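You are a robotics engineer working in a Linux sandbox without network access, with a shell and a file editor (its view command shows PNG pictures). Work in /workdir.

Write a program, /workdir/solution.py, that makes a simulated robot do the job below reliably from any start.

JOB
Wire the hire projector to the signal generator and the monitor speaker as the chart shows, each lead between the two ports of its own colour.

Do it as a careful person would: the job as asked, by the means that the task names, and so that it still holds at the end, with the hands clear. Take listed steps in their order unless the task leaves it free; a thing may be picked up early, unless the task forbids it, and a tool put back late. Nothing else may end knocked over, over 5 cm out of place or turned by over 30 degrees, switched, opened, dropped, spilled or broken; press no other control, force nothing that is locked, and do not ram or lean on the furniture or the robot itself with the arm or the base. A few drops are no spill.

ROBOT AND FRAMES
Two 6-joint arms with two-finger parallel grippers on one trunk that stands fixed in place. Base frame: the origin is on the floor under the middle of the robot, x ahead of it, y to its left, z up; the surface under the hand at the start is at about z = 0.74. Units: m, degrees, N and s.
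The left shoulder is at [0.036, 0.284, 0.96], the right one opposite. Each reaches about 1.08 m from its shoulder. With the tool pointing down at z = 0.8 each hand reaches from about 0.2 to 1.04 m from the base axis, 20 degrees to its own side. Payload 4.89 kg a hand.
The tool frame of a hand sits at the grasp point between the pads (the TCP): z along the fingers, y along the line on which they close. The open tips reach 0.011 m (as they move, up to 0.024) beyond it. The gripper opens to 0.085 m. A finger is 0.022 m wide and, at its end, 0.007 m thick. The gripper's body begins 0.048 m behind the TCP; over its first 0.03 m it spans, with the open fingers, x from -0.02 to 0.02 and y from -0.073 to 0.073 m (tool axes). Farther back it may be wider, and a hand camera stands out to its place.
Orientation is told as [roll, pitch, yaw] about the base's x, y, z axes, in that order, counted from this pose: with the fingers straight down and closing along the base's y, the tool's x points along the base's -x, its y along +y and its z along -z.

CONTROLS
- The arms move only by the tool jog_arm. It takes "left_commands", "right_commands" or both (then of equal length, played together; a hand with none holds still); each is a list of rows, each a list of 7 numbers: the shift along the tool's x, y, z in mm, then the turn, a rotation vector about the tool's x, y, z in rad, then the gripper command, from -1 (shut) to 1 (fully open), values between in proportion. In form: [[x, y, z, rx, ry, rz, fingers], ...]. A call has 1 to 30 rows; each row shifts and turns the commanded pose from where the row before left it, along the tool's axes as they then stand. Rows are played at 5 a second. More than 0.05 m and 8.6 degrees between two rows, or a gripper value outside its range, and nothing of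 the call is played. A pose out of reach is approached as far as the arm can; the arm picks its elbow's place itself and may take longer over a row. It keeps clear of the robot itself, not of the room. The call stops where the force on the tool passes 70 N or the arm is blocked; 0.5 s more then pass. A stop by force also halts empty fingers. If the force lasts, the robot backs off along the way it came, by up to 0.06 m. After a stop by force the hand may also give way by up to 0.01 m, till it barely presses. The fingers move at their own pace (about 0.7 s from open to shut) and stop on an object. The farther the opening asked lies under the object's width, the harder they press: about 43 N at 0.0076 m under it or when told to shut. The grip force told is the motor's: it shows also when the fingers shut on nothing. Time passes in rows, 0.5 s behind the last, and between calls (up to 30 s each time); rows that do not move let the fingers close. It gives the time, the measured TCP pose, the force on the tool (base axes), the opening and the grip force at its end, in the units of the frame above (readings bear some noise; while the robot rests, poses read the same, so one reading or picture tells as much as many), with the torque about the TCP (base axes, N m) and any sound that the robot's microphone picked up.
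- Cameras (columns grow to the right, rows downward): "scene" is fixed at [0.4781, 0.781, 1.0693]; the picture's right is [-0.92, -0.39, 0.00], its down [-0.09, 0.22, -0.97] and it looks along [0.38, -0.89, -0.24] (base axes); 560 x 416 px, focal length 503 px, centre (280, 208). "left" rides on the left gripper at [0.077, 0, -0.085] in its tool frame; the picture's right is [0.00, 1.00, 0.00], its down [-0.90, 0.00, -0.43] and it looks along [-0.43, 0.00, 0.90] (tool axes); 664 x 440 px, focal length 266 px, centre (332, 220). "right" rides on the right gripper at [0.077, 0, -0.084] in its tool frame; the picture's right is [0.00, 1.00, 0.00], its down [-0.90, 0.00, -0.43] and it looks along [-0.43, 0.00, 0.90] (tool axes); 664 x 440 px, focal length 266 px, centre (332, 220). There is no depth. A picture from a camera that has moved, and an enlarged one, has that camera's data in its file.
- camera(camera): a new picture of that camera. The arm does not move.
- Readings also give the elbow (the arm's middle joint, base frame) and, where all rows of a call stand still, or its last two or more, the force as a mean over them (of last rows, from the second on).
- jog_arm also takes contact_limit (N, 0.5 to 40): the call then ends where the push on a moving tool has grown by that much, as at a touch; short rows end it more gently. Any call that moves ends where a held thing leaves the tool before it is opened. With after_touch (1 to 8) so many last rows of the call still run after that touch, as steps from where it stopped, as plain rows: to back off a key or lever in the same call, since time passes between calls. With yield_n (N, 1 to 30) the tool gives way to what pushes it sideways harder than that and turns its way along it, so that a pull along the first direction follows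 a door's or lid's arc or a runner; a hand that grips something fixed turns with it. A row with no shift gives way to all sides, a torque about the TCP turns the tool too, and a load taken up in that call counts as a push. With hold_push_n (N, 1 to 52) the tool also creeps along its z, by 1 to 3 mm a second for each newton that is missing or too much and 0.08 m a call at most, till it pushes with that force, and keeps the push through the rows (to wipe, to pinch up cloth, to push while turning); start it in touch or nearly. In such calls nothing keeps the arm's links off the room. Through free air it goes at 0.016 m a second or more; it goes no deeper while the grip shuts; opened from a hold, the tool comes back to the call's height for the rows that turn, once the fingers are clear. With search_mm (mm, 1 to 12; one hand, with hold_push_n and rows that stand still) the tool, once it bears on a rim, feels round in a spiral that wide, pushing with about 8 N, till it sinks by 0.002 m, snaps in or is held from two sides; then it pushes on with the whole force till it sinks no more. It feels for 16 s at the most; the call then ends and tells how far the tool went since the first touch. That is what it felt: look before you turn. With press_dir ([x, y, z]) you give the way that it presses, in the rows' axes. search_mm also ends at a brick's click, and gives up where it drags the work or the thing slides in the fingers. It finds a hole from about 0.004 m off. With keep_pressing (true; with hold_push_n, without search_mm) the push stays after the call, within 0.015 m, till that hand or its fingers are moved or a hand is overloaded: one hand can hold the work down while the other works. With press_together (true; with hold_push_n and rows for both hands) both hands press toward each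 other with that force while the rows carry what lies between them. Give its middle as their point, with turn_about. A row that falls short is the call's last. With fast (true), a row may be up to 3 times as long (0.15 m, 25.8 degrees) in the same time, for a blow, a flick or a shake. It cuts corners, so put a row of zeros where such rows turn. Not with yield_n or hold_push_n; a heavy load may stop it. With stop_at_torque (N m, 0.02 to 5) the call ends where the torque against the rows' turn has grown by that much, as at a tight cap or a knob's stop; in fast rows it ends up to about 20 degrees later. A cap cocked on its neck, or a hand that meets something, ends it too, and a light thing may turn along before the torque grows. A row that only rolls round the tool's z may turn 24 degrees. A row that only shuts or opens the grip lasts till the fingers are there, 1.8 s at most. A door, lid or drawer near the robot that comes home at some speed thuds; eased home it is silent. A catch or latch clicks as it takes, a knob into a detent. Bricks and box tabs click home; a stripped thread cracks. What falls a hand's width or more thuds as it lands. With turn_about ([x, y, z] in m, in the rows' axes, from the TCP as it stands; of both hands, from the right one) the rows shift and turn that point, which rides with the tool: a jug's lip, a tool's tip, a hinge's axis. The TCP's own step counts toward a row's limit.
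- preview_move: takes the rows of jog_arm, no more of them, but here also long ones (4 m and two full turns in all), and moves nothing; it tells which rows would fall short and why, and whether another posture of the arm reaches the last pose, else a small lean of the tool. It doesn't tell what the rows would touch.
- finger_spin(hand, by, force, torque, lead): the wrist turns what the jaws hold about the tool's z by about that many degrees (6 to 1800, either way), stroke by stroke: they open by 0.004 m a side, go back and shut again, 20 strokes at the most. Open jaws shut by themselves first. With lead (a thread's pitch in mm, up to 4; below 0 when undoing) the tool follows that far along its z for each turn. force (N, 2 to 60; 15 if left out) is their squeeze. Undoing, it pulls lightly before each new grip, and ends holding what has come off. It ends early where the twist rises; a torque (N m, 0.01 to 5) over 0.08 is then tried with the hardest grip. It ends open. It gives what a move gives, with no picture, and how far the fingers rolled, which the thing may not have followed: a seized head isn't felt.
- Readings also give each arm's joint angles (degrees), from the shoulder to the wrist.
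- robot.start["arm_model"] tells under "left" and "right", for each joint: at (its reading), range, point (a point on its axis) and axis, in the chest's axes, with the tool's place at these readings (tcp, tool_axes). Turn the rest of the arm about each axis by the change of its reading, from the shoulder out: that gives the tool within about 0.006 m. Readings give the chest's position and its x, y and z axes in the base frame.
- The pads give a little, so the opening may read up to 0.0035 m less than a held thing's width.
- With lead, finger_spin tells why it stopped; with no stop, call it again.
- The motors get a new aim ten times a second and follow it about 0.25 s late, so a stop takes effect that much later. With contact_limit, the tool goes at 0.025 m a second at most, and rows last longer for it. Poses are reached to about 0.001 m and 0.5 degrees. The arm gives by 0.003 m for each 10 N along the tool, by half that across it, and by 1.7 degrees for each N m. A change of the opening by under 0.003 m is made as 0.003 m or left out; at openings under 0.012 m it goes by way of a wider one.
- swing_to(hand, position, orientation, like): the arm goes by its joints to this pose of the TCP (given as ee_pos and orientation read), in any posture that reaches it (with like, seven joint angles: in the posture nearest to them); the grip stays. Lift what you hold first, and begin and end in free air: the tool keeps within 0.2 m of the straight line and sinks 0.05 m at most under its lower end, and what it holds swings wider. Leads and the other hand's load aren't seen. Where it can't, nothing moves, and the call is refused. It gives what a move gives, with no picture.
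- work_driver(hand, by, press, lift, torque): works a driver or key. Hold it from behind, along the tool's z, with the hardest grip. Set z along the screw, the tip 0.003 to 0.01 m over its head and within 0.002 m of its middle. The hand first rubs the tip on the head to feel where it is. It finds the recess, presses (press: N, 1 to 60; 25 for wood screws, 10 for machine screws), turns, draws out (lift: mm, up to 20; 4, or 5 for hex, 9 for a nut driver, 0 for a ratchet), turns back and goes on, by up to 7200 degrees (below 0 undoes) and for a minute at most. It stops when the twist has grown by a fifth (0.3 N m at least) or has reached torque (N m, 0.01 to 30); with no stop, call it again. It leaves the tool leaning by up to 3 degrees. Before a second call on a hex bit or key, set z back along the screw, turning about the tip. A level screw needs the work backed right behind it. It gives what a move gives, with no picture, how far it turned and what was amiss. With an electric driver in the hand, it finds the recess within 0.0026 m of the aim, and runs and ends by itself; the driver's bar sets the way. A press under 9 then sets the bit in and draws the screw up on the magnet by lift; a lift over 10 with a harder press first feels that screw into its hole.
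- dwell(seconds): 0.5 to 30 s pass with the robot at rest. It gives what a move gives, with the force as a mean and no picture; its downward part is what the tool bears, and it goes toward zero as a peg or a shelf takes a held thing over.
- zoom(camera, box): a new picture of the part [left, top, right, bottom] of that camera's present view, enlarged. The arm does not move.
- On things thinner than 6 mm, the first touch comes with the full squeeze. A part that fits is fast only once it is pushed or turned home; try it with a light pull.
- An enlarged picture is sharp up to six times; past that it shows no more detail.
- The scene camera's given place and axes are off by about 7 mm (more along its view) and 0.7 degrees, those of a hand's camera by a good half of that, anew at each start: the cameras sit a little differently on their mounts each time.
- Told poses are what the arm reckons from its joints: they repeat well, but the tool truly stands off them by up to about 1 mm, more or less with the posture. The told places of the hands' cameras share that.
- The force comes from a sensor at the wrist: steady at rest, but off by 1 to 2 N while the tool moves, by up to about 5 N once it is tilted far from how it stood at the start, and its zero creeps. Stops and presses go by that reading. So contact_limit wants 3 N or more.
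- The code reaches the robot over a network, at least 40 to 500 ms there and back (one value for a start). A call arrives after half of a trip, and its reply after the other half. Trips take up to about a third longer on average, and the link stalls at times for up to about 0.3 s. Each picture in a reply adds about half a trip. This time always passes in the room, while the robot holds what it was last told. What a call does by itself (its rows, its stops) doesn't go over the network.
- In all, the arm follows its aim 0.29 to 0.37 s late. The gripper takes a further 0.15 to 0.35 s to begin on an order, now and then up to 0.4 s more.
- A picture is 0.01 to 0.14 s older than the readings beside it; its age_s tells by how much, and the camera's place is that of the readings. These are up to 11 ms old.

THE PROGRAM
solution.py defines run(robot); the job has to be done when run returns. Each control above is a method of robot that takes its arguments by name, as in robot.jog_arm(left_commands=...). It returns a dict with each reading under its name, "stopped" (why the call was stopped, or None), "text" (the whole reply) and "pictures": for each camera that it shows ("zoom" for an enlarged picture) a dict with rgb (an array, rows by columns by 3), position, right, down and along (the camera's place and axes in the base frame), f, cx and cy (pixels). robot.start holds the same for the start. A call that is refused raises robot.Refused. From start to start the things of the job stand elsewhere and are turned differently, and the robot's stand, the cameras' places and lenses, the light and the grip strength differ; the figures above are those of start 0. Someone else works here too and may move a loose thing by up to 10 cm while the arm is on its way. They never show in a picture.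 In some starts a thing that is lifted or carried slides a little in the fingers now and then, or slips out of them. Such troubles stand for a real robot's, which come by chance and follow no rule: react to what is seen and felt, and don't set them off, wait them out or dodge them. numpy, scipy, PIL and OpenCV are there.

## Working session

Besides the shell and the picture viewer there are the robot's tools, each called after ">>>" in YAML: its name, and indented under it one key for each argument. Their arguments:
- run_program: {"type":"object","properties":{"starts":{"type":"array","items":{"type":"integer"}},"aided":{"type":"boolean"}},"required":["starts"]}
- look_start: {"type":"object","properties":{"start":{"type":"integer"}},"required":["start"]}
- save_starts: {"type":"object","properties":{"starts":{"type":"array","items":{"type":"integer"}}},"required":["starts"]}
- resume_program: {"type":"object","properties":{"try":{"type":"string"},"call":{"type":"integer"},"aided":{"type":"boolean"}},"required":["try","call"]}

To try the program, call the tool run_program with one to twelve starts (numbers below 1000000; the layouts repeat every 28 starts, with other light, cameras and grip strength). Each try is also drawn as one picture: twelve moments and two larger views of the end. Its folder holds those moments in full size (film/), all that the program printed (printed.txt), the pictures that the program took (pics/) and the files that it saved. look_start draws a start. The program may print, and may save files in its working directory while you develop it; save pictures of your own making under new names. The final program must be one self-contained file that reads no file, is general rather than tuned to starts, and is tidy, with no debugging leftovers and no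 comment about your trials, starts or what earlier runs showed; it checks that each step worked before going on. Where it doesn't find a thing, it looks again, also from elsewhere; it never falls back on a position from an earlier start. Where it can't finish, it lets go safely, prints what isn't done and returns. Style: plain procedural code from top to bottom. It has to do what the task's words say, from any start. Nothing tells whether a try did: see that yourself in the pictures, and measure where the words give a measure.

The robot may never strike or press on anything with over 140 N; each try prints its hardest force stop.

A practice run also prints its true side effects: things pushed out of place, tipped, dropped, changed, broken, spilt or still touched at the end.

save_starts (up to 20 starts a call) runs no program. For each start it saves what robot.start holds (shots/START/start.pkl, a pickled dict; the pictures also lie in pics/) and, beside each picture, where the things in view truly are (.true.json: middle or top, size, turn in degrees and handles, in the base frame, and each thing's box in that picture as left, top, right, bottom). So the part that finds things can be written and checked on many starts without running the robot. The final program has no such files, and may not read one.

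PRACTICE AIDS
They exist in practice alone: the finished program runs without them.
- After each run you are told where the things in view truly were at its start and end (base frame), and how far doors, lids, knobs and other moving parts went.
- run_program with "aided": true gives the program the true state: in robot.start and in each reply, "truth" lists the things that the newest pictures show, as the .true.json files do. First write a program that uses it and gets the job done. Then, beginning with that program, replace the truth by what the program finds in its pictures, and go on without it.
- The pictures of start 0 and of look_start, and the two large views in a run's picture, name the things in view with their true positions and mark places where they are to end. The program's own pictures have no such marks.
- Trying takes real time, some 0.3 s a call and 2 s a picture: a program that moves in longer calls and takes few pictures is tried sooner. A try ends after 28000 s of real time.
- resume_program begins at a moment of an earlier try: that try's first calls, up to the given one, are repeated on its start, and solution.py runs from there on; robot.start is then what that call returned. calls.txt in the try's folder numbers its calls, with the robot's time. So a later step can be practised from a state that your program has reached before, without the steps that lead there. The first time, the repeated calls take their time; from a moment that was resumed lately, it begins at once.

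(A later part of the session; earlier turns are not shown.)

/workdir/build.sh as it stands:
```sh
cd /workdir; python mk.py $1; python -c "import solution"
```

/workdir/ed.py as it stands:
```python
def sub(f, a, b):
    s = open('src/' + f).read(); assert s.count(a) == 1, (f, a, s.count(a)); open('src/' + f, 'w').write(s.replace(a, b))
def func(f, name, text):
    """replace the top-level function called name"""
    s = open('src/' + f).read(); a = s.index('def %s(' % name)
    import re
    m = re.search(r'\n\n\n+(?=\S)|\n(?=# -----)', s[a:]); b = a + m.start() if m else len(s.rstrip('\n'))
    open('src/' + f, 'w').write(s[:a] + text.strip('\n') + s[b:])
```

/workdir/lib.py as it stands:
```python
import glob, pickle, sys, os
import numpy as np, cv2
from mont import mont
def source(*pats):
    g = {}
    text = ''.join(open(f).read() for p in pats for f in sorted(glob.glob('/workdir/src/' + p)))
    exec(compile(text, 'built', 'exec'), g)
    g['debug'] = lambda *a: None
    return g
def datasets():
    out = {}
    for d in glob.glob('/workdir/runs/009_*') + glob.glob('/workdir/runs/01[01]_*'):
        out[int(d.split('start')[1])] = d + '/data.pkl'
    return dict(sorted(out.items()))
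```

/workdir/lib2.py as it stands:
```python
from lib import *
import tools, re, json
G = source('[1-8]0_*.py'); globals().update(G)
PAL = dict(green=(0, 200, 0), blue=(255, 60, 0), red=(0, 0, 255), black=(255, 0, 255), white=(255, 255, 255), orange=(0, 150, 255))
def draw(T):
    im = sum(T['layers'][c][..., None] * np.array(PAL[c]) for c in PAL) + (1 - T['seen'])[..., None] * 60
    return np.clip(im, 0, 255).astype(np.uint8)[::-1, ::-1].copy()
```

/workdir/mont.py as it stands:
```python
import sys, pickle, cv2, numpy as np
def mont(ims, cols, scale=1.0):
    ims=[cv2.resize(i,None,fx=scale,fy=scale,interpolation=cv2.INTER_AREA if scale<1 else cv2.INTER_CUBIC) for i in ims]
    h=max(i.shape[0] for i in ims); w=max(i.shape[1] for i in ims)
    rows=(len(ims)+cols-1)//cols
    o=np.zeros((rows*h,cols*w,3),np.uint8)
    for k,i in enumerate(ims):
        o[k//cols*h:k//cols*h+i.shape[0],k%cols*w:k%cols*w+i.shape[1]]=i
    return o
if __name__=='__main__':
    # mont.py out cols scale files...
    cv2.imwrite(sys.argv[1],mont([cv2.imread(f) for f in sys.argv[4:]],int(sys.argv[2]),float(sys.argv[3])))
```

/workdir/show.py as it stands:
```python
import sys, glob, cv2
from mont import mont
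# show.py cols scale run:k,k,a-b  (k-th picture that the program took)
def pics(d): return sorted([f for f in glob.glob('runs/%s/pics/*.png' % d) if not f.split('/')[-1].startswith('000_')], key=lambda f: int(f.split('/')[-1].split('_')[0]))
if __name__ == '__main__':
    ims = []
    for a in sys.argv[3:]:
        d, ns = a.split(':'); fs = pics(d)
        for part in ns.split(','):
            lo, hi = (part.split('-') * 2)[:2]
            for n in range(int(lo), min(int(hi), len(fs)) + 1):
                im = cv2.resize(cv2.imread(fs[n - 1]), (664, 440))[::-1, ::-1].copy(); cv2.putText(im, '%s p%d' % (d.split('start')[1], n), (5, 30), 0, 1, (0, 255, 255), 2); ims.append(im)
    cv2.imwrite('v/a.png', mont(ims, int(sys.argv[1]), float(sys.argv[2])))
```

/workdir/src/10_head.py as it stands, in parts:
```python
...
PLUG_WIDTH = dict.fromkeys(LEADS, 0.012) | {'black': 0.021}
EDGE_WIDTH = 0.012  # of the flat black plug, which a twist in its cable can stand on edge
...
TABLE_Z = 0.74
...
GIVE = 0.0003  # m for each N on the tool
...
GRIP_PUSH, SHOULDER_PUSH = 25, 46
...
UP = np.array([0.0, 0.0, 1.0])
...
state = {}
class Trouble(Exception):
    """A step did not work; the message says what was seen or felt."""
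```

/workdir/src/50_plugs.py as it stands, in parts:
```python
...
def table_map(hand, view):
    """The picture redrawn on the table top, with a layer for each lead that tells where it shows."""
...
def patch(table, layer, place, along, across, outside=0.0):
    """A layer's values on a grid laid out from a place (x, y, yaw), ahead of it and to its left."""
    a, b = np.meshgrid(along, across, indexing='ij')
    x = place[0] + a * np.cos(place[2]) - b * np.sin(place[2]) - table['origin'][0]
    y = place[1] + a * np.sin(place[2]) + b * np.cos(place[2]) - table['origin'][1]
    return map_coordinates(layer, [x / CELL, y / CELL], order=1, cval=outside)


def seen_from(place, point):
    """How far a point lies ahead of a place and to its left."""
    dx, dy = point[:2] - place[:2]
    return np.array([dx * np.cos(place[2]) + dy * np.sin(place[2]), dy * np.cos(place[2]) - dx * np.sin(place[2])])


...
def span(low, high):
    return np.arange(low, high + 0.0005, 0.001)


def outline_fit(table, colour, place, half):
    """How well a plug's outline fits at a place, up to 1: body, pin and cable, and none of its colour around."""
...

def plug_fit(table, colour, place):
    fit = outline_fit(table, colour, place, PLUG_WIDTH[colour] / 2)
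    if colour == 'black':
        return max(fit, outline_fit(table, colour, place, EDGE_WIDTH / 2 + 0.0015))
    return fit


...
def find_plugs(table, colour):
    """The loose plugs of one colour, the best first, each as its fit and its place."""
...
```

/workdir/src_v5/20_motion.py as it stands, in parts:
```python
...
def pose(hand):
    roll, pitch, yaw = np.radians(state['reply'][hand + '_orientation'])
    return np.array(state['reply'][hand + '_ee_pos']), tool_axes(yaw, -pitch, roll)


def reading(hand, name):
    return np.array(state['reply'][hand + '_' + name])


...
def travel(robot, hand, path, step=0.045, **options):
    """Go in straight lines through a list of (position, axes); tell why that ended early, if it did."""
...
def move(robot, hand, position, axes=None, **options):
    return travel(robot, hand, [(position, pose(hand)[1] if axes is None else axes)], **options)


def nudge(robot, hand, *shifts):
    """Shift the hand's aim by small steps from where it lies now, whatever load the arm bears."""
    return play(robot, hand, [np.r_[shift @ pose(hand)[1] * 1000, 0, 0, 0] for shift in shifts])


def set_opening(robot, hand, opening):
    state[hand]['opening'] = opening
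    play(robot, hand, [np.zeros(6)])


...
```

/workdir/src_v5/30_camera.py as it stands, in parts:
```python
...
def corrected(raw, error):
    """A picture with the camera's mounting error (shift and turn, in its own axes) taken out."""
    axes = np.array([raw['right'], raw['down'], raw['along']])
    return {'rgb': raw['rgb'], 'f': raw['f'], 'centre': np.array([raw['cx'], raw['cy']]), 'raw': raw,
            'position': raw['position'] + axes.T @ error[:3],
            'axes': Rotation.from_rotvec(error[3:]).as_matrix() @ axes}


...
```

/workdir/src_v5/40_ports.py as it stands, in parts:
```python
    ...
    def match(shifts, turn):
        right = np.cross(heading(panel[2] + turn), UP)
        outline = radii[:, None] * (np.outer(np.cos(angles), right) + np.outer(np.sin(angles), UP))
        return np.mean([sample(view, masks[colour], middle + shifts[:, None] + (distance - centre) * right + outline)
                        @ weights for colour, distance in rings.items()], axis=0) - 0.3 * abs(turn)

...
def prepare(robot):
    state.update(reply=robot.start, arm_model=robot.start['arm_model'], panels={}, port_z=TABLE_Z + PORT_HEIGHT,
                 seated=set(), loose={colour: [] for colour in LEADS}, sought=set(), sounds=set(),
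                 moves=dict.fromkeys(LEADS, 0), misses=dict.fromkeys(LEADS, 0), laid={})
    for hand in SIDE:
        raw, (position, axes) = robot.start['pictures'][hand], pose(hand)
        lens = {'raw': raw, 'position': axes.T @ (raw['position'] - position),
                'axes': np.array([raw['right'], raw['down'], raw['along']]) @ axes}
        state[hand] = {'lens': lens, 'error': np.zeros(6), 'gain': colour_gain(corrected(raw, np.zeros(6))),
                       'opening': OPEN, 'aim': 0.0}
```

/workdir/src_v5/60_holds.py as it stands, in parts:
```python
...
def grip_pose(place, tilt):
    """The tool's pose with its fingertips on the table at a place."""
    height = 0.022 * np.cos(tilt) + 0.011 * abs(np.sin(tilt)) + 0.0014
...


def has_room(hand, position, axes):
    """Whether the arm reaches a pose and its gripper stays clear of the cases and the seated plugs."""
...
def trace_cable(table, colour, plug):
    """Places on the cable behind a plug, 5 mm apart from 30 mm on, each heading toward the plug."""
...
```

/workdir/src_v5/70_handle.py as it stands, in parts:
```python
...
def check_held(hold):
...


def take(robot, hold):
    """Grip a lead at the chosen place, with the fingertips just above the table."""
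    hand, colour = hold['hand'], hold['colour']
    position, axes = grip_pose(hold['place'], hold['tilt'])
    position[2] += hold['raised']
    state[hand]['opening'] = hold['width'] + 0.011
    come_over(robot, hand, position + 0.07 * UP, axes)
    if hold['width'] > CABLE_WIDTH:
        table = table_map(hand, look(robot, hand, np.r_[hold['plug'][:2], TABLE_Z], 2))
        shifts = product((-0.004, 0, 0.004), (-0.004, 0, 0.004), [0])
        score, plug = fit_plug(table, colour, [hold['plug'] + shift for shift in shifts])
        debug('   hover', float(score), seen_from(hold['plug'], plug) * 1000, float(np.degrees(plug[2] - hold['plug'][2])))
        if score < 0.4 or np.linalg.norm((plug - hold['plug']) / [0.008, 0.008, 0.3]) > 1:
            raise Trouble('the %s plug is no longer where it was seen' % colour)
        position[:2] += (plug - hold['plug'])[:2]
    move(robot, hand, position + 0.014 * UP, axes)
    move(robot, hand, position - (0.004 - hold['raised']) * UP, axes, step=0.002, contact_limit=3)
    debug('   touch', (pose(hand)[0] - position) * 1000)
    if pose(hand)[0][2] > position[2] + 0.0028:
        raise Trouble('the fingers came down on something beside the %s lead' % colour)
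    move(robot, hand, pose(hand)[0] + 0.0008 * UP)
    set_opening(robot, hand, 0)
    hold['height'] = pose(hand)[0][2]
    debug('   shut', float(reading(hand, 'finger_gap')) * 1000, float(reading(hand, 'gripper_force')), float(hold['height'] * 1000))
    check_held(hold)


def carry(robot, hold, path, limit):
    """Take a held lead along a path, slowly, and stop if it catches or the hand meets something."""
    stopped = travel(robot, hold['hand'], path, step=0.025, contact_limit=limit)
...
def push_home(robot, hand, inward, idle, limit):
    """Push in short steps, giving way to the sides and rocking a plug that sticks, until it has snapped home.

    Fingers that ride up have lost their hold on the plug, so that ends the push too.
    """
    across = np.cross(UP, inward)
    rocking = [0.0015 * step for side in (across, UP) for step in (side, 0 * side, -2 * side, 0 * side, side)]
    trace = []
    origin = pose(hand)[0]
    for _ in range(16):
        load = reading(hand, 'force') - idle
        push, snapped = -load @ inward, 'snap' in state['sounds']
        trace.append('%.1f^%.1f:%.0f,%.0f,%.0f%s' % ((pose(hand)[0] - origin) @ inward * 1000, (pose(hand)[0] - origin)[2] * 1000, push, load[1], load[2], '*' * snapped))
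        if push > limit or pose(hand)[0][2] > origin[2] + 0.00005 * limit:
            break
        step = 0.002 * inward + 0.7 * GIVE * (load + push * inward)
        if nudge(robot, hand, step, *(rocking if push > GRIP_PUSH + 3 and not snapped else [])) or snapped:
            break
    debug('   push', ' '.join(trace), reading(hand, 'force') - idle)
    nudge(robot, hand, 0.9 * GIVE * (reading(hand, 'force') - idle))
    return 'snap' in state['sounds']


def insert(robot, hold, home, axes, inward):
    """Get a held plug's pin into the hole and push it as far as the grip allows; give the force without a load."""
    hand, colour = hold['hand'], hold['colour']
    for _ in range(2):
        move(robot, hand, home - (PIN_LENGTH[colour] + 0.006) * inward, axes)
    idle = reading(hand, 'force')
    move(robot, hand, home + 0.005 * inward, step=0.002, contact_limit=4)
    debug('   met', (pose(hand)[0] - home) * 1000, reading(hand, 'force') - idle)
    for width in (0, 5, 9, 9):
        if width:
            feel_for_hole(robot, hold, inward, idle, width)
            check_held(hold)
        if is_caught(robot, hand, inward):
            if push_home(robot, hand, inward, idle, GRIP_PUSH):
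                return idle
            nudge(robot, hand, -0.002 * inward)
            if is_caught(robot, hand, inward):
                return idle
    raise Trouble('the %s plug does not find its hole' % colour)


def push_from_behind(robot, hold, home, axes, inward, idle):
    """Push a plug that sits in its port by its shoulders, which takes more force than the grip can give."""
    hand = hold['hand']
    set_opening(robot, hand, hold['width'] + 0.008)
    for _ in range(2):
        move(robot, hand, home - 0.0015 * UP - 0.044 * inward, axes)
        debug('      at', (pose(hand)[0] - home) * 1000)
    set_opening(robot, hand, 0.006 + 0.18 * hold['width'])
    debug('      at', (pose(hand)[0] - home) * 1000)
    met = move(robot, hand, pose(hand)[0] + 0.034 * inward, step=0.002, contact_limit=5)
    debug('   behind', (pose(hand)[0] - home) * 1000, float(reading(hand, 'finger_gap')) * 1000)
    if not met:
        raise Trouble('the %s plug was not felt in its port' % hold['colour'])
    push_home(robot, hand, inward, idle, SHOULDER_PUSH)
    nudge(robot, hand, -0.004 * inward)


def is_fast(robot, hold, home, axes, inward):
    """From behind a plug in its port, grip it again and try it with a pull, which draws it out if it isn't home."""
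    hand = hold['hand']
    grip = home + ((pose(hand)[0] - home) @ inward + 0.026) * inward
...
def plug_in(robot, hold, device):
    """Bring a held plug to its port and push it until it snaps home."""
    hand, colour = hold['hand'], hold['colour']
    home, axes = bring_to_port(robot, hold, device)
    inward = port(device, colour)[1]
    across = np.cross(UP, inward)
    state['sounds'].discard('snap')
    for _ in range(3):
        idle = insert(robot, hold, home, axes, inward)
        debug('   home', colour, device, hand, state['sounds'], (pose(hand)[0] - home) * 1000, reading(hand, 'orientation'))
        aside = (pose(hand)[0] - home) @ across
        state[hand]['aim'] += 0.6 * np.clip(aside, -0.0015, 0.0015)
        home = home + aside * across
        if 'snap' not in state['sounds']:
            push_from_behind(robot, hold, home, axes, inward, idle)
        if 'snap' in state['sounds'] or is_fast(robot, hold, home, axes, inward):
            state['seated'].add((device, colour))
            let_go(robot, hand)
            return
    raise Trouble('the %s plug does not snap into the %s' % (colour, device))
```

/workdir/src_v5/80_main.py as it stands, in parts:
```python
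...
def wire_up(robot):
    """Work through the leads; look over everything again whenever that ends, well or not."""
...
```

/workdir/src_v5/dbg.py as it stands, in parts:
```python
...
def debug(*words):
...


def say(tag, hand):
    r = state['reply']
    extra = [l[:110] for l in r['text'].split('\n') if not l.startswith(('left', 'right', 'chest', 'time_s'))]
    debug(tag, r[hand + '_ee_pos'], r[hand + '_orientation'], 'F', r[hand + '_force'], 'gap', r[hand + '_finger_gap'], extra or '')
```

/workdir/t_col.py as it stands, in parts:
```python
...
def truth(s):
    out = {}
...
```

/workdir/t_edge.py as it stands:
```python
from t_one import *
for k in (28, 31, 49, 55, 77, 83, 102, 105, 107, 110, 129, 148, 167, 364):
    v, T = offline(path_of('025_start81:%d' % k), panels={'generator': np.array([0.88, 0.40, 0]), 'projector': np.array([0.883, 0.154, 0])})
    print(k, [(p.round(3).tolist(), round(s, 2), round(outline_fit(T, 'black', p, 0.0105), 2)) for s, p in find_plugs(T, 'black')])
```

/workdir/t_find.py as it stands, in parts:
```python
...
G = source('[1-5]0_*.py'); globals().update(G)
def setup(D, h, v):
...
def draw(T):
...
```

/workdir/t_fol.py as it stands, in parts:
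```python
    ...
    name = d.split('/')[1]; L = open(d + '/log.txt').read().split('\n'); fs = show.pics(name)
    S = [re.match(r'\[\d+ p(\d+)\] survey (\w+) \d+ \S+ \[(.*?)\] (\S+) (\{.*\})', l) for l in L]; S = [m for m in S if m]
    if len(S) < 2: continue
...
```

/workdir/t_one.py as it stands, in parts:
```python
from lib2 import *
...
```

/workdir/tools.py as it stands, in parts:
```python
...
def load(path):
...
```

View /workdir/v/b.png

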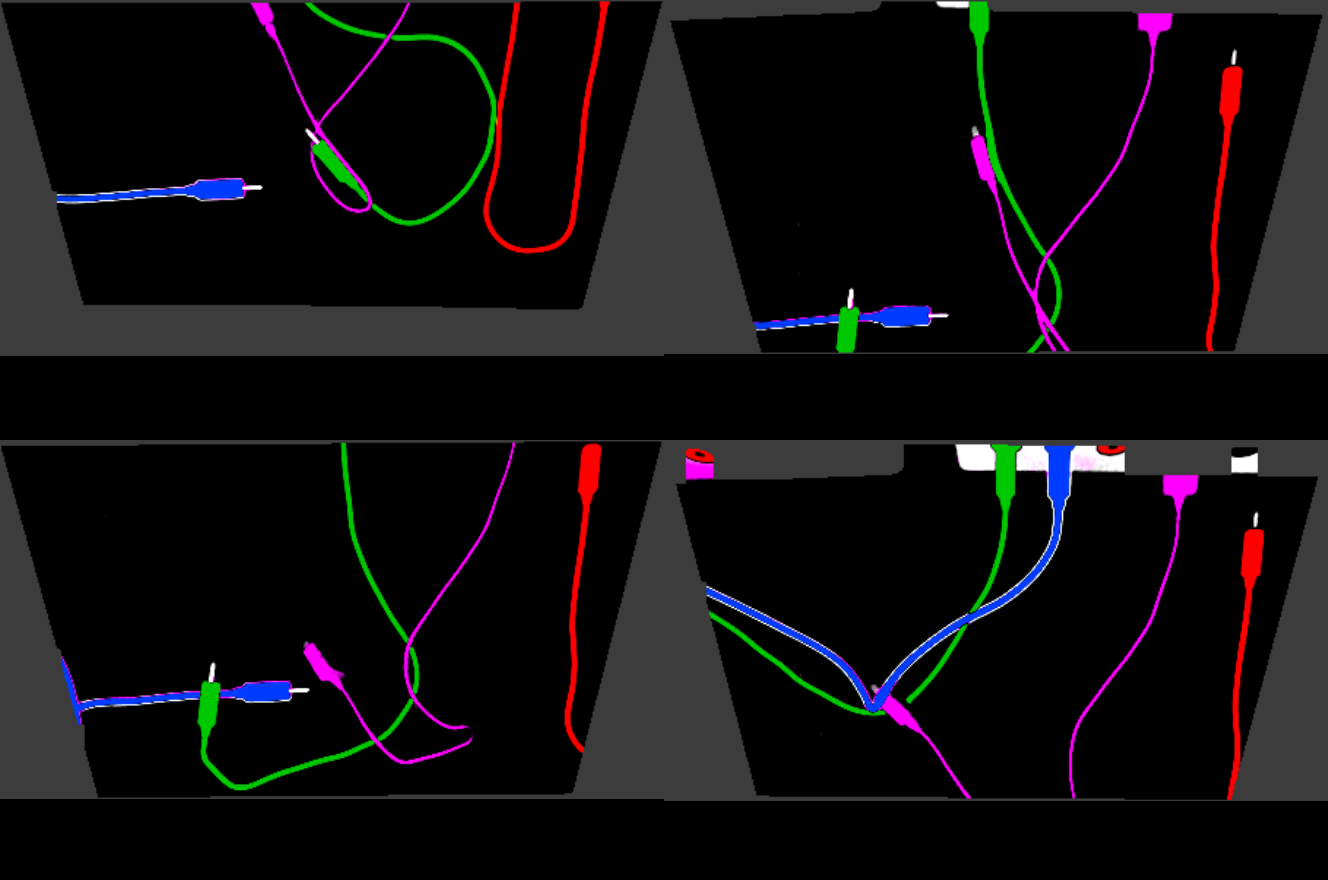

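```bash
cd /workdir; cat > e1.py <<'EOF'
from ed import *
func('50_plugs.py', 'plug_fit', '''
def plug_fit(table, colour, place):
    widths = [PLUG_WIDTH[colour]] + [EDGE_WIDTH] * (colour == 'black')
    return max(outline_fit(table, colour, place, width / 2) for width in widths)
''')
sub('70_handle.py', '''def take(robot, hold):''', '''def tip_over(robot, hold):
    """Push a flat plug that stands on edge between the fingers onto its face, to the other side each time."""
    hand = hold['hand']
    set_opening(robot, hand, hold['width'] + 0.011)
    position, axes = pose(hand)
    position[2] = grip_pose(hold['place'], hold['tilt'])[0][2] + 0.01
    state['tipping_side'] *= -1
    ends = [position + 0.024 * side * state['tipping_side'] * axes[:, 1] for side in (1, -1)]
    end = next((end for end in ends if has_room(hand, end, axes)), position)
    travel(robot, hand, [(position, axes), (end, axes)], step=0.004, contact_limit=5)


def take(robot, hold):''')
sub('70_handle.py', '''float(hold['height'] * 1000))
    check_held(hold)
''', '''float(hold['height'] * 1000))
    if hold['width'] > EDGE_WIDTH and abs(reading(hand, 'finger_gap') - EDGE_WIDTH) < 0.003:
        tip_over(robot, hold)
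        raise Trouble('the %s plug stood on its edge' % colour)
    check_held(hold)
''')
sub('40_ports.py', "laid={})", "laid={}, tipping_side=1)")
sub('70_handle.py', '''    Fingers that ride up have lost their hold on the plug, so that ends the push too.
''', '''    Fingers that ride up have lost their hold on the plug, so that ends the push too. Give the last force.
''')
sub('70_handle.py', '''    nudge(robot, hand, 0.9 * GIVE * (reading(hand, 'force') - idle))
    return 'snap' in state['sounds']
''', '''    nudge(robot, hand, 0.9 * GIVE * (reading(hand, 'force') - idle))
    return push
''')
sub('70_handle.py', '''            if push_home(robot, hand, inward, idle, GRIP_PUSH):
                return idle
''', '''            push_home(robot, hand, inward, idle, GRIP_PUSH)
            if 'snap' in state['sounds']:
                return idle
''')
func('70_handle.py', 'push_from_behind', '''
def push_from_behind(robot, hold, home, axes, inward, idle):
    """Push a plug that sits in its port by its shoulders, harder than the grip could; tell whether it bore it all."""
    hand = hold['hand']
    behind = home - 0.0015 * UP - 0.044 * inward
    for _ in range(3):
        set_opening(robot, hand, hold['width'] + 0.008)
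        for _ in range(2):
            move(robot, hand, behind, axes)
        set_opening(robot, hand, 0.006 + 0.18 * hold['width'])
        met = move(robot, hand, pose(hand)[0] + 0.034 * inward, step=0.002, contact_limit=5)
        debug('   behind', (pose(hand)[0] - home) * 1000, float(reading(hand, 'finger_gap')) * 1000)
        if not met:
            raise Trouble('the %s plug was not felt in its port' % hold['colour'])
        push = push_home(robot, hand, inward, idle, SHOULDER_PUSH)
        nudge(robot, hand, -0.004 * inward)
        if 'snap' in state['sounds'] or push > SHOULDER_PUSH:
            break
    return push > SHOULDER_PUSH
''')
sub('70_handle.py', '''        if 'snap' not in state['sounds']:
            push_from_behind(robot, hold, home, axes, inward, idle)
        if 'snap' in state['sounds'] or is_fast(robot, hold, home, axes, inward):
''', '''        at_its_stop = 'snap' not in state['sounds'] and push_from_behind(robot, hold, home, axes, inward, idle)
        if 'snap' in state['sounds'] or (is_fast(robot, hold, home, axes, inward) and at_its_stop):
''')
EOF
python e1.py; python t_edge.py | sed 's/np.float[0-9]*//g'; python t_find.py 2 | sed 's/np.float[0-9]*//g' | grep -e black -e bad -e miss | cut -c1-500; cat resume.py; grep -n -e 'zoom' runs/025_start81/calls.txt | sed -n '95,125p' | cut -c1-110 | head -14; grep -n 'zoom' runs/025_start62/calls.txt | sed -n '36,40p' | cut -c1-110
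```

```text
28 [([0.764, 0.199, -1.087], (0.82), (0.82)), ([0.81, 0.231, -0.359], (0.77), (0.77))]
31 [([0.828, 0.195, 1.035], (0.82), (0.82))]
49 []
55 []
77 []
83 [([0.809, 0.172, -0.094], (0.8), (0.8))]
102 [([0.781, 0.158, 0.319], (0.74), (0.47))]
105 [([0.753, 0.096, 0.567], (0.6), (0.6))]
107 [([0.693, 0.173, 0.711], (0.65), (0.34))]
110 [([0.69, 0.174, 0.672], (0.66), (0.36))]
129 [([0.69, 0.174, 0.665], (0.66), (0.36))]
148 [([0.69, 0.174, 0.654], (0.67), (0.37))]
167 [([0.717, 0.231, 0.811], (0.58), (0.35))]
364 [([0.721, 0.234, 0.805], (0.63), (0.36))]
black 114 [[0.63, 0.75, 0.82, 0.86, 0.88], [-1.28, -0.24, 1.06, 3.13, 3.8], [-3.13, -2.17, 0.17, 2.73, 4.46], [-3.37, -2.93, -0.78, 1.49, 177.01]]
bad 1 [(54, 3, 'green', (0.56), array([ 0.749,  0.072, -3.21 ]))]
miss []
low [(47, 'orange', (0.52)), (32, 'green', (0.55)), (34, 'white', (0.63)), (35, 'black', (0.63)), (33, 'orange', (0.65)), (42, 'orange', (0.66)), (42, 'red', (0.67)), (46, 'white', (0.67)), (42, 'orange', (0.68)), (33, 'orange', (0.68)), (37, 'white', (0.68)), (54, 'black', (0.68)), (33, 'orange', (0.69)), (33, 'black', (0.69)), (53, 'orange', (0.69))]
"""resume.py RUN 'seated expr' bodyfile : builds a solution.py that goes on from the middle of an earlier try (practice only)."""
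import sys, re, pickle, subprocess, numpy as np
from numpy import array
subprocess.run('sh build.sh', shell=True, check=True)
err = {}
for l in open('runs/%s/log.txt' % sys.argv[1]):
    m = re.match(r'\[\d+ p\d+\] survey (\w+) \d+ \S+ \[(.*?)\] (\S+) (\{.*\})', l)
    if m: err[m[1]] = (np.array(m[2].split(), float) / 1000).tolist(); panels = {k: v.tolist() for k, v in eval(m[4]).items()}; z = float(m[3])
model = pickle.load(open('shots/0/start.pkl', 'rb'))['arm_model']
open('solution.py', 'a').write('''
def run(robot):
    robot = Watched(robot)
    reply = robot.jog_arm(left_commands=[[0, 0, 0, 0, 0, 0, 2 * 0.023 / OPEN - 1]], right_commands=[[0, 0, 0, 0, 0, 0, 2 * 0.023 / OPEN - 1]])
    robot.start = dict(reply, arm_model=%r, pictures={h: robot.camera(camera=h)['pictures'][h] for h in SIDE})
    prepare(robot)
    state.update(panels={k: np.array(v) for k, v in %r.items()}, port_z=%r, seated={(d, c) for c in %s for d in LEADS[c]})
    for h, e in %r.items():
        state[h].update(error=np.array(e), opening=0.023)
    for d in PANELS:
        follow_panel(robot, d)
''' % (model, panels, z, sys.argv[2], err) + ''.join('    ' + l for l in open(sys.argv[3])))
308:308 577.7 s zoom
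311:311 586.0 s zoom
313:313 589.4 s zoom
315:315 592.8 s zoom
317:317 595.1 s zoom
319:319 598.9 s zoom
322:322 603.2 s zoom
334:334 628.2 s zoom
336:336 630.6 s zoom
338:338 633.4 s zoom
350:350 661.8 s zoom
353:353 668.4 s zoom
356:356 673.2 s zoom
359:359 681.0 s zoom
142:142 224.9 s zoom
144:144 227.8 s zoom
146:146 230.3 s zoom
152:152 242.5 s zoom
189:189 286.4 s zoom
```

```bash
cd /workdir; cat > t_54.py <<'EOF'
from t_find import *
D = pickle.load(open(datasets()[54], 'rb')); ims = []
for i, (h, k, v) in enumerate(D['views']):
    if k != 2: continue
    setup(D, h, v); T = table_map(h, v); r = find_plugs(T, 'black')
    if r:
        print(i, [(p.round(3).tolist(), round(float(s), 2)) for s, p in r])
        G['EDGE_WIDTH'] = 0.021; print('  flat only', [(p.round(3).tolist(), round(float(s), 2)) for s, p in find_plugs(T, 'black')]); G['EDGE_WIDTH'] = 0.012
        ims.append(cv2.resize(draw(T), (500, 330)))
print([(t[1].round(3), round(t[2], 2)) for t in truth(54) if t[0] == 'black'])
cv2.imwrite('v/a.png', mont(ims, 3, 1))
EOF
python t_54.py; cat > body1.py <<'EOF'
state['seated'] = {('projector', 'green'), ('projector', 'black')}
for c in ('red', 'white', 'orange'): state['moves'][c] = 99
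wire_up(robot)
print(state['seated'])
EOF
python resume.py 025_start81 "()" body1.py
```

```text
1 [([0.749, 0.073, -0.178], 0.77)]
  flat only [([0.749, 0.073, -0.178], 0.77)]
3 [([0.742, 0.015, -0.16], 0.88), ([0.751, 0.079, 0.058], 0.68)]
  flat only [([0.742, 0.015, -0.16], 0.88), ([0.75, 0.075, -0.143], 0.69)]
5 [([0.743, 0.017, -0.123], 0.85)]
  flat only [([0.743, 0.017, -0.123], 0.85)]
[(array([0.75 , 0.075, 0.746]), np.float64(-0.14)), (array([0.742, 0.016, 0.746]), np.float64(-0.14))]
```

>>> resume_program:
  try: "025_start81"
  call: 350

```text
start 81: the program ran to its end; ended at 1657 s after 554 calls; force stops 0; side effects: none; picture: runs/026_start81/film.png
truly, at the start (base frame, m): green lead middle [0.678, 0.078, 0.743]; green plug middle [0.785, 0.133, 0.746], turned -78.0 degrees; green plug middle [0.798, 0.074, 0.746], turned -78.0 degrees; blue lead middle [0.698, 0.368, 0.745]; blue plug middle [0.797, 0.409, 0.746], turned 119.0 degrees; blue plug middle [0.817, 0.36, 0.746], turned 82.0 degrees; red lead middle [0.711, -0.027, 0.743]; red plug middle [0.83, -0.014, 0.746], turned -98.0 degrees; red plug middle [0.822, -0.073, 0.746], turned -98.0 degrees; black lead middle [0.703, 0.276, 0.745]; black plug middle [0.81, 0.225, 0.746], turned 70.0 degrees; black plug middle [0.765, 0.194, 0.746], turned 28.0 degrees; white lead middle [0.691, -0.141, 0.743]; white plug middle [0.81, -0.149, 0.746], turned -109.0 degrees; white plug middle [0.791, -0.206, 0.746], turned -109.0 degrees; orange lead middle [0.703, -0.362, 0.743]
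truly, at the end (base frame, m): green lead middle [0.774, 0.266, 0.762]; green plug middle [0.86, 0.401, 0.782], turned -87.0 degrees; green plug middle [0.869, 0.154, 0.782], turned -90.0 degrees; blue lead middle [0.778, 0.242, 0.772]; blue plug middle [0.862, 0.368, 0.782], turned 93.0 degrees; blue plug middle [0.869, 0.122, 0.782], turned 90.0 degrees; red lead middle [0.71, -0.033, 0.743]; red plug middle [0.83, -0.014, 0.746], turned -95.0 degrees; red plug middle [0.822, -0.073, 0.746], turned -98.0 degrees; black lead middle [0.752, 0.154, 0.77]; black plug middle [0.771, 0.199, 0.754], turned 116.0 degrees; black plug middle [0.866, 0.051, 0.782], turned 88.0 degrees; white lead middle [0.691, -0.141, 0.743]; white plug middle [0.81, -0.149, 0.746], turned -109.0 degrees; white plug middle [0.791, -0.206, 0.746], turned -109.0 degrees; orange lead middle [0.703, -0.362, 0.743]
Looking again, because the black plug was not felt in its port
Looking again, because the fingers stand 0.0 mm apart on the black lead
Looking again, because the fingers stand 0.0 mm apart on the black lead
Looking again, because the fingers stand 0.0 mm apart on the black lead
Looking again, because the fingers stand 0.0 mm apart on the black lead
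Looking again, because the fingers stand 0.0 mm apart on the black lead
Looking again, because the black plug is no longer where it was seen
{('generator', 'blue'), ('projector', 'blue'), ('projector', 'black'), ('projector', 'green'), ('generator', 'green')}
```

```bash
cd /workdir; grep -v -e inspect -e follow -e 'free?' runs/026_start81/log.txt | sed 's/np.float64//g' | cut -c1-190 | head -70
```

```text
[700 p11] scan 6 ['black', 'blue', 'green'] {'black': [[0.76, 0.7, 0.16, 0.86]], 'blue': [[0.86, 0.78, 0.4, 0.53], [0.85, 0.68, 0.2, -1.5]], 'green': [[0.91, 0.67, 0.24, -0.18]]}
[703 p12]    top? 0.001964
[703 p12] step black None 0 (array([0.6957, 0.1693, 0.7609]), 'generator', True) ('left', 0.004, 0.04, False, 0)
[705 p13]    spot [0.695  0.1593 0.5415] wish [0.6716 0.1693] 7.515
[713 p13]    touch [-0.1908 -0.304   1.    ]
[716 p13]    shut 2.4 30.8 765.6
[735 p15]    top? 0.6564
[735 p15] step black None 0 (array([0.6908, 0.1661, 0.7043]), 'generator', True) ('left', 0.004, 0.04, False, 0)
[737 p16]    spot [0.685  0.1561 0.5259] wish [0.6716 0.1661] 6.774
[745 p16]    touch [-0.1236  0.1318  1.1   ]
[747 p16]    shut 2.4 30.6 765.6
[792 p23] scan 6 ['green'] {'green': [[0.62, 0.62, 0.21, -2.96]]}
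[795 p24]    top? 0
[795 p24] step black None 0 (array([0.6803, 0.1608, 0.7407]), 'generator', True) ('left', 0.004, 0.04, False, 0)
[797 p25]    spot [0.725 0.151 0.5  ] wish [0.6716 0.161 ] 5.925
[805 p25]    touch [ 0.0484 -0.4939  1.    ]
[807 p25]    shut 2.4 30.8 765.4
[829 p27]    top? 0
[829 p27] step black None 0 (array([0.7421, 0.1436, 1.3088]), 'generator', True) ('left', 0.021, 0, False, 0.004)
[831 p28]    spot [0.685 0.151 0.5  ] wish [0.6716 0.161 ] 2.809
[836 p29]    hover 0.7488 [0.5869 1.6519] -4.666
[840 p29]    touch [-0.1444 -0.2317  0.    ]
[843 p29]    shut 21.1 32.9 768.1
[886 p37] scan 7 ['green'] {'green': [[0.64, 0.61, 0.19, -2.59]]}
[889 p38] step black None 0 (array([0.7051, 0.1497, 1.635 ]), 'generator', True) ('left', 0.021, 0.007997038133351213, False, 0)
[894 p39]    hover 0.4508 [6.4295 2.0457] -8.33
[899 p39]    touch [-0.0086 -0.0689  0.1026]
[901 p39]    shut 20.8 33.3 766.7
[913 p40]    hole [-0.3336 -0.0975  0.    ] aim 0
[919 p40]    met [ 4.1151  0.0487 -0.8   ] [-3.2 -1.7  0.7]
[921 p40]    probe True [ 0.   3.1 -0.3]
[928 p40]    push 0.0^0.0:4,0,-0 0.0^0.0:9,0,1 0.1^0.1:15,0,2 0.3^0.2:20,-1,1 1.8^1.0:23,-1,4 2.0^1.1:29,-0,3 [-28.8  -0.3   2.6]
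[932 p40]    probe False [-0.3  4.7 -0.1]
[943 p40]    search [ 1.8875 -2.0503  2.7685] [-1.9 -0.5  0.3] [  0.7 -14.5   2.4] set()
[947 p40]    probe True [-0.7  0.9  0. ]
[954 p40]    push 0.0^0.0:3,-0,2 0.7^0.0:9,-0,2 0.8^0.1:13,0,3 1.1^0.2:19,-0,3 1.2^0.5:24,-0,3 1.4^0.6:31,-1,2 [-30.8  -1.1   2. ]
[958 p40]    probe True [-0.2  0.8  0.3]
[959 p40]    home black generator left set() [6.9151 0.1487 5.2   ] [  0.1 -14.7   2.8]
[970 p40]    behind [-9.7958 -0.942  -1.1   ] 9.6
[970 p40] TROUBLE the black plug was not felt in its port
[1014 p51] scan 7 ['black', 'blue', 'green'] {'black': [[0.5, 0.84, 0.21, 0.46]], 'blue': [[0.89, 0.68, 0.2, -1.53], [0.86, 0.78, 0.4, 0.53]], 'green': [[0.64, 0.61, 0.19, -2.58]]}
[1019 p52] step black None 0 (array([0.833 , 0.2028, 0.501 ]), 'generator', True) ('left', 0.004, 0.06, False, 0)
[1022 p53]    spot [0.725  0.1828 0.6592] wish [0.672  0.2028] 5.819
[1028 p53]    touch [ 0.3968 -0.1299  1.1   ]
[1031 p53]    shut 0 27.8 765.6
[1031 p53] TROUBLE the fingers stand 0.0 mm apart on the black lead
[1075 p64] scan 7 ['black', 'blue', 'green'] {'black': [[0.55, 0.83, 0.2, 0.47]], 'blue': [[0.89, 0.68, 0.2, -1.53], [0.86, 0.78, 0.4, 0.53]], 'green': [[0.64, 0.61, 0.19, -2.59]]}
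[1078 p65] step black None 0 (array([0.833 , 0.1999, 0.5044]), 'generator', True) ('left', 0.004, 0.075, False, 0)
[1081 p66]    spot [0.725  0.1799 0.6449] wish [0.672  0.1999] 5.976
[1088 p66]    touch [-0.405   0.2785  1.2   ]
[1091 p66]    shut 0 27 765.6
[1091 p66] TROUBLE the fingers stand 0.0 mm apart on the black lead
[1137 p77] scan 7 ['black', 'blue', 'green'] {'black': [[0.56, 0.83, 0.2, 0.49]], 'blue': [[0.91, 0.68, 0.2, -1.52], [0.86, 0.78, 0.4, 0.53]], 'green': [[0.64, 0.61, 0.19, -2.59]]}
[1140 p78] step black None 0 (array([0.8306, 0.1983, 0.5107]), 'generator', True) ('left', 0.004, 0.08499999999999999, False, 0)
[1142 p79]    spot [0.725  0.1683 0.2768] wish [0.6727 0.1983] 6.165
[1150 p79]    touch [0.0667 0.0517 1.1   ]
[1152 p79]    shut 0 28.8 765.3
[1152 p79] TROUBLE the fingers stand 0.0 mm apart on the black lead
[1198 p90] scan 7 ['black', 'blue', 'green'] {'black': [[0.54, 0.83, 0.2, 0.46]], 'blue': [[0.91, 0.67, 0.2, -1.52], [0.87, 0.78, 0.4, 0.53]], 'green': [[0.65, 0.61, 0.19, -2.58]]}
[1201 p91] step black None 0 (array([0.8292, 0.1984, 0.5187]), 'generator', True) ('left', 0.004, 0.065, False, 0)
[1204 p92]    spot [0.725  0.1784 0.637 ] wish [0.6727 0.1984] 6.078
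[1211 p92]    touch [ 0.5313 -0.4555  1.1   ]
[1214 p92]    shut 0 27.1 765.4
[1214 p92] TROUBLE the fingers stand 0.0 mm apart on the black lead
[1259 p103] scan 7 ['black', 'blue', 'green'] {'black': [[0.56, 0.83, 0.2, 0.51]], 'blue': [[0.91, 0.68, 0.2, -1.52], [0.87, 0.78, 0.4, 0.54]], 'green': [[0.64, 0.61, 0.19, -2.59]]}
[1262 p104] step black None 0 (array([0.8274, 0.1949, 0.5209]), 'generator', True) ('left', 0.004, 0.075, False, 0)
[1265 p105]    spot [0.715  0.1649 0.5699] wish [0.6727 0.1949] 5.934
[1272 p105]    touch [-0.3327 -0.2175  0.9   ]
[1274 p105]    shut 0 26.8 765.5
[1274 p105] TROUBLE the fingers stand 0.0 mm apart on the black lead
```

```bash
cd /workdir; python show.py 3 0.8 026_start81:12,15,24,27,29,38,39,40,41,42,52,65
```

```text
(no output)
```

View /workdir/v/a.png

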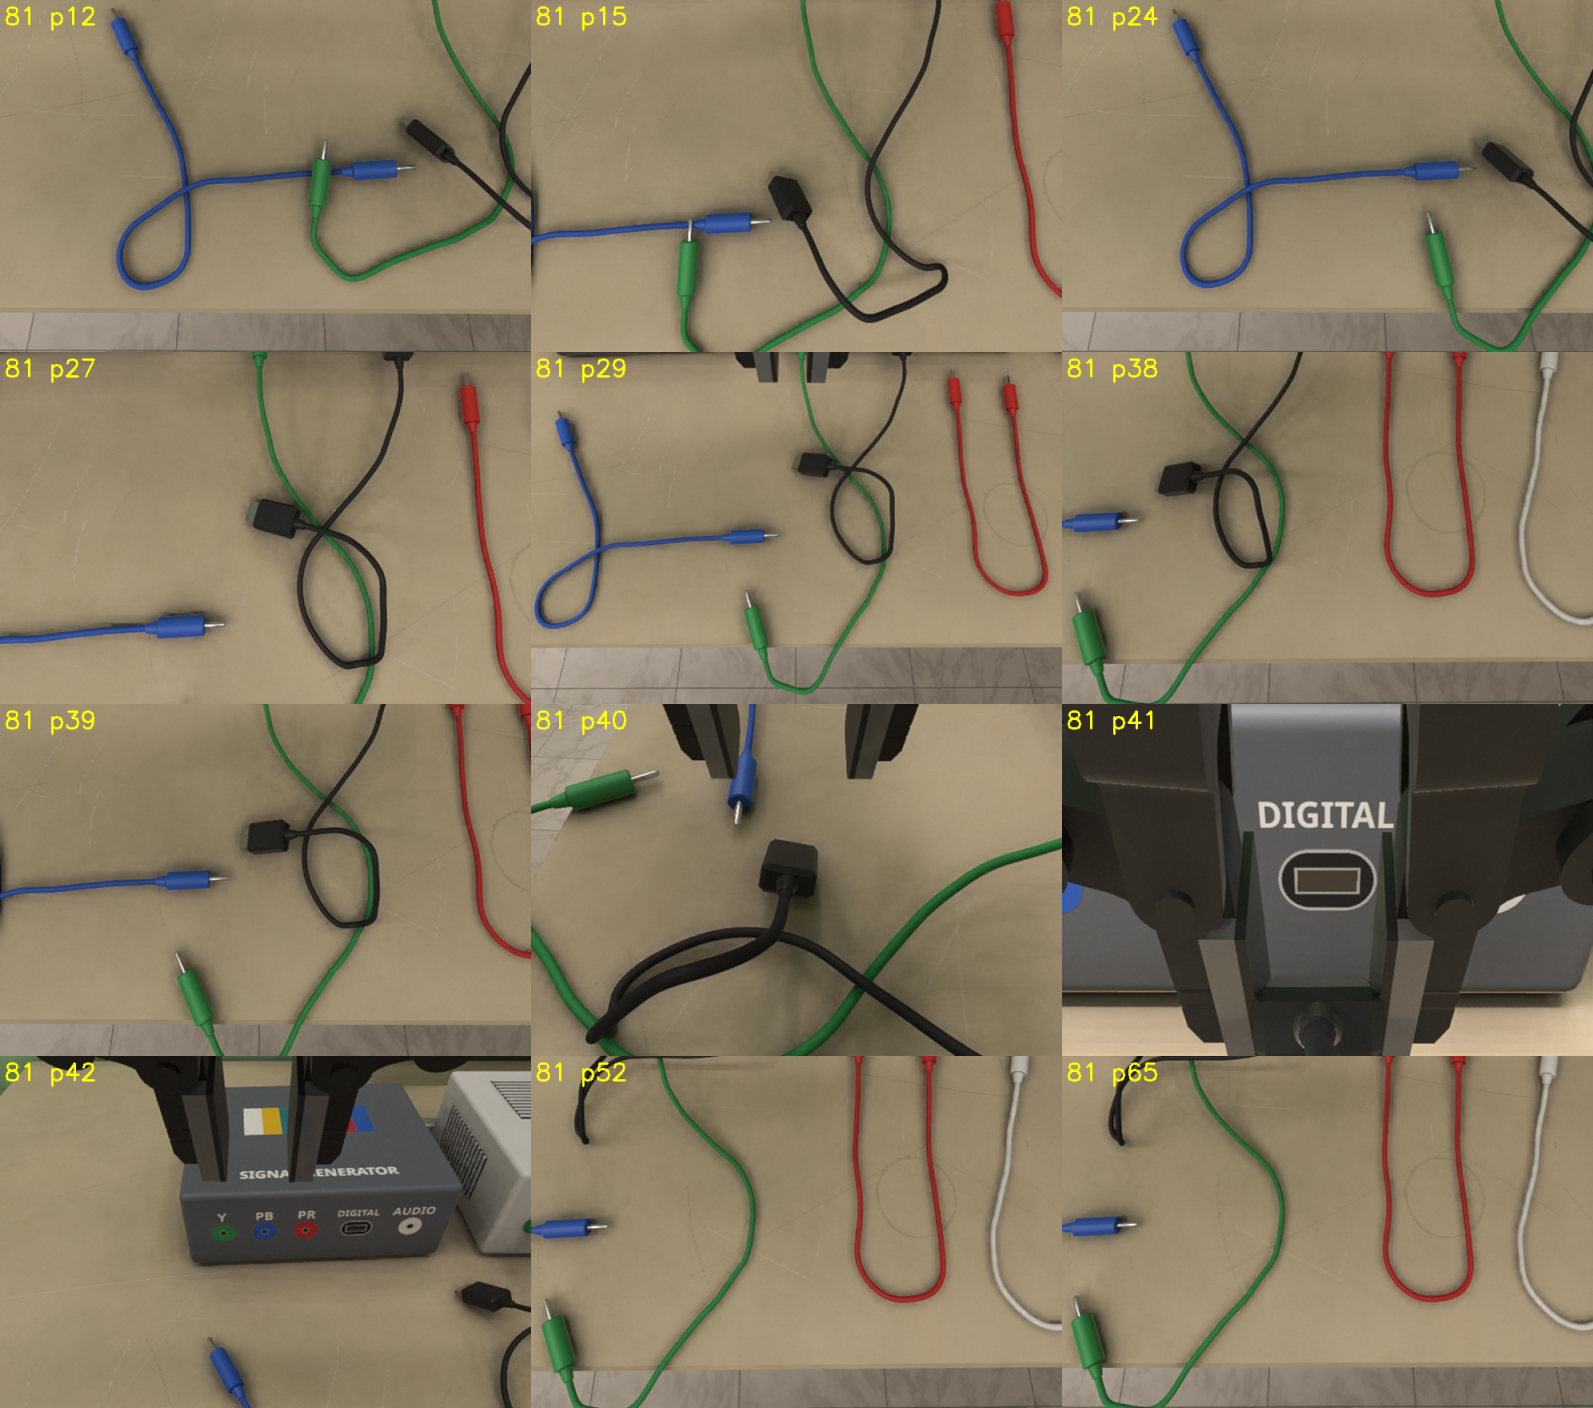

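```bash
cd /workdir; for d in runs/025_start83 runs/025_start81 runs/025_start64 runs/026_start81; do echo $d $(stat -c '%y' $d/pics/* | sort | sed -n '1p;$p' | cut -c12-19) $(stat -c '%y' $d/film.png | cut -c12-19); done; stat -c '%y %n' e1.py body1.py t_edge.py | cut -c12-19,36-; nproc; uptime
cat > t_alpha.py <<'EOF'
import json, glob, numpy as np
for s in range(28):
    fs = glob.glob('shots/%d/**/*.true.json' % s, recursive=True); P = {}
    for f in fs:
        t = json.load(open(f))
        for o in (t if isinstance(t, list) else t.get('things', t.values())):
            if 'plug' in str(o.get('name')): P[tuple(o['middle'])] = o
    if s == 25: print(list(P.values())[0])
    for c in ('black', 'blue', 'green', 'red', 'white'):
        ps = [o for o in P.values() if o['name'].startswith(c)]
        if any(-20 < [v for k, v in o.items() if 'turn' in k][0] < 170 for o in ps): print(s, c, [(o['middle'], [v for k, v in o.items() if 'turn' in k][0]) for o in ps])
EOF
python t_alpha.py; ls shots | tr '\n' ' '
```

```text
runs/025_start83 00:00:00 00:00:00 00:00:00
runs/025_start81 00:00:00 00:00:00 00:00:00
runs/025_start64 00:00:00 00:00:00 00:00:00
runs/026_start81 00:00:00 00:00:00 00:00:00
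07:06:07 e1.py
07:08:24 body1.py
07:03:33 t_edge.py
2
 09:53:15 up 23:19,  0 users,  load average: 0.01, 0.01, 0.00
0 1 10 11 12 13 14 15 16 17 18 19 2 20 21 22 23 24 25 26 27 3 4 5 6 7 8 9 Traceback (most recent call last):
  File "/workdir/t_alpha.py", line 7, in <module>
    if 'plug' in str(o.get('name')): P[tuple(o['middle'])] = o
                                             ~^^^^^^^^^^
KeyError: 'middle'
```

```bash
cd /workdir; cat > t_st.py <<'EOF'
from lib2 import *
import show, itertools
from numpy import array
def load(name):
    L = open('runs/%s/log.txt' % name).read().split('\n')
    S = [re.match(r'\[\d+ p(\d+)\] survey (\w+) \d+ \S+ \[(.*?)\] (\S+) (\{.*\})', l) for l in L]; S = [m for m in S if m]
    return {m[2]: np.array(m[3].split(), float) / 1000 for m in S}, eval(S[-1][5]), float(S[-1][4]), int(S[-1][1])
def tab(name, k, hand):
    err, panels, z, _ = load(name); raw = tools.load(show.pics(name)[k - 1]); v = corrected(raw, np.zeros(6))
    M = np.array([[0, 1, 0], [-0.90, 0, -0.43], [-0.43, 0, 0.90]]); M /= np.linalg.norm(M, axis=1)[:, None]
    R = v['axes'].T @ M; p = v['position'] - R @ np.array([0.077, 0, -0.085])
    e = Rotation.from_matrix(R @ np.diag([-1., 1, -1])).as_euler('xyz', degrees=True)
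    state.update(seated=set(), panels=panels, port_z=z, reply={hand + '_ee_pos': p, hand + '_orientation': e, hand + '_finger_gap': 0.023})
    return table_map(hand, corrected(raw, err[hand]))
def height(tables, colour, place):
    across = span(-0.007, 0.007); o, s = [], []
    for table in tables:
        profile = patch(table, table['layers'][colour], place, span(-0.003, 0.003), across).mean(0)
        o.append(profile @ across / (profile.sum() + 1e-6))
        s.append(seen_from(place, table['view']['position'])[1] / (table['view']['position'][2] - TABLE_Z))
    return (o[0] - o[1]) / (s[1] - s[0])
if __name__ == '__main__':
  for name, colour, ks in (('025_start81', 'black', range(17, 29)), ('019_start53', 'black', range(17, 29)), ('025_start81', 'blue', range(17, 52)), ('019_start53', 'blue', range(17, 40))):
    T = {}
    for k in ks:
        raw = tools.load(show.pics(name)[k - 1])
        if raw['position'][1] < 0.02 or raw['position'][2] < 1.0 or abs(raw['right'][0]) > 0.1: continue
        t = tab(name, k, 'left'); P = [p for _, p in find_plugs(t, colour)]
        if P: T[k] = t, P
    both = [k for k in T if len(T[k][1]) == 2]
    print(name, colour, {k: (T[k][0]['view']['position'][:2].round(2).tolist(), len(T[k][1])) for k in T})
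    if not both: continue
    t, P = T[both[0]]; P.sort(key=lambda p: -p[1]); C = [np.array(trace_cable(t, colour, p)) for p in P]
    D = np.linalg.norm(C[0][:, None, :2] - C[1][None, :, :2], axis=-1); i, j = np.unravel_index(D.argmin(), D.shape)
    print('  cross', i, j, len(C[0]), len(C[1]), D.min().round(4), C[0][i].round(3), C[1][j].round(3))
    for a, b in itertools.combinations(T, 2):
        if abs(T[a][0]['view']['position'][1] - T[b][0]['view']['position'][1]) < 0.1: continue
        if min(patch(T[k][0], T[k][0]['seen'], C[0][i], span(-0.04, 0.01), span(-0.03, 0.03)).min() for k in (a, b)) < 0.5: continue
        print('  ', a, b, [[round(1000 * float(height((T[a][0], T[b][0]), colour, p)), 1) for p in c[n + 3:n + 8]] for c, n in zip(C, (i, j))])
EOF
python t_st.py
```

```text
025_start81 black {19: ([0.74, 0.16], 2), 20: ([0.74, 0.4], 1), 21: ([0.73, 0.13], 2), 22: ([0.63, 0.14], 2), 24: ([0.65, 0.15], 1), 25: ([0.73, 0.07], 2), 28: ([0.71, 0.2], 2)}
  cross 11 8 23 23 0.0013 [ 0.73   0.257 -0.398] [ 0.731  0.258 -1.001]
   19 20 [[3.1, 2.8, 2.4, 2.0, 1.6], [-0.8, -1.1, -1.2, -1.9, -1.8]]
   20 21 [[2.9, 2.7, 2.3, 1.8, 1.4], [-1.5, -1.7, -2.0, -2.5, -2.5]]
   20 22 [[3.8, 3.1, 2.6, 2.3, 1.9], [-1.4, -1.4, -1.4, -2.1, -2.3]]
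   20 24 [[3.9, 3.4, 3.1, 2.6, 2.1], [-0.6, -0.7, -0.9, -1.6, -1.5]]
   20 28 [[3.5, 3.4, 2.9, 2.3, 2.0], [-0.2, -0.3, -0.5, -1.2, -1.2]]
019_start53 black {19: ([0.73, 0.16], 2), 20: ([0.73, 0.4], 1), 21: ([0.72, 0.13], 2), 22: ([0.63, 0.14], 2), 24: ([0.65, 0.15], 1), 25: ([0.74, 0.07], 2), 28: ([0.71, 0.2], 2)}
  cross 10 7 24 24 0.0017 [ 0.733  0.254 -0.407] [ 0.733  0.253 -1.037]
   19 20 [[3.4, 3.0, 2.7, 2.3, 1.8], [-4.4, -0.9, -1.1, -1.1, -1.6]]
   20 21 [[3.8, 3.5, 3.2, 2.9, 2.5], [-4.9, -0.5, -0.6, -0.9, -1.3]]
   20 22 [[3.9, 3.6, 2.9, 2.4, 2.1], [-4.4, -1.0, -0.9, -0.9, -1.5]]
   20 24 [[3.4, 3.0, 2.6, 2.2, 1.8], [-3.2, -0.7, -1.0, -1.0, -1.6]]
   20 28 [[3.4, 2.8, 2.6, 2.1, 1.8], [-3.5, -1.3, -1.3, -1.2, -1.9]]
025_start81 blue {20: ([0.74, 0.4], 2), 22: ([0.63, 0.14], 1), 28: ([0.71, 0.2], 1), 31: ([0.76, 0.23], 1), 32: ([0.64, 0.19], 2), 37: ([0.74, 0.4], 2), 47: ([0.77, 0.28], 2), 51: ([0.76, 0.36], 2)}
  cross 8 10 23 24 0.0012 [0.734 0.374 0.563] [ 0.735  0.373 -0.176]
   20 32 [[-0.9, -1.1, -1.3, -1.9, -2.4], [3.7, 3.3, 2.9, 2.5, 2.0]]
   32 37 [[-1.2, -1.5, -1.8, -2.3, -2.6], [3.5, 3.2, 2.7, 2.3, 1.8]]
019_start53 blue {20: ([0.73, 0.4], 2), 22: ([0.63, 0.14], 2), 28: ([0.71, 0.2], 1), 31: ([0.75, 0.23], 2), 32: ([0.73, 0.17], 1), 33: ([0.63, 0.17], 2), 34: ([0.7, 0.17], 1), 38: ([0.76, 0.36], 2), 39: ([0.64, 0.18], 2)}
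  cross 8 10 23 24 0.0014 [0.734 0.373 0.558] [ 0.735  0.372 -0.172]
   20 33 [[-2.1, -2.4, -2.9, -3.3, -3.5], [2.8, 2.5, 2.0, 1.6, 1.1]]
   20 39 [[-2.4, -2.8, -3.2, -3.5, -3.9], [2.4, 2.0, 1.5, 1.1, 0.7]]
   33 38 [[-1.3, -1.7, -2.3, -2.6, -2.9], [3.1, 2.7, 2.3, 1.9, 1.4]]
   38 39 [[-1.7, -2.2, -2.7, -3.0, -3.4], [2.6, 2.2, 1.8, 1.4, 0.9]]
```

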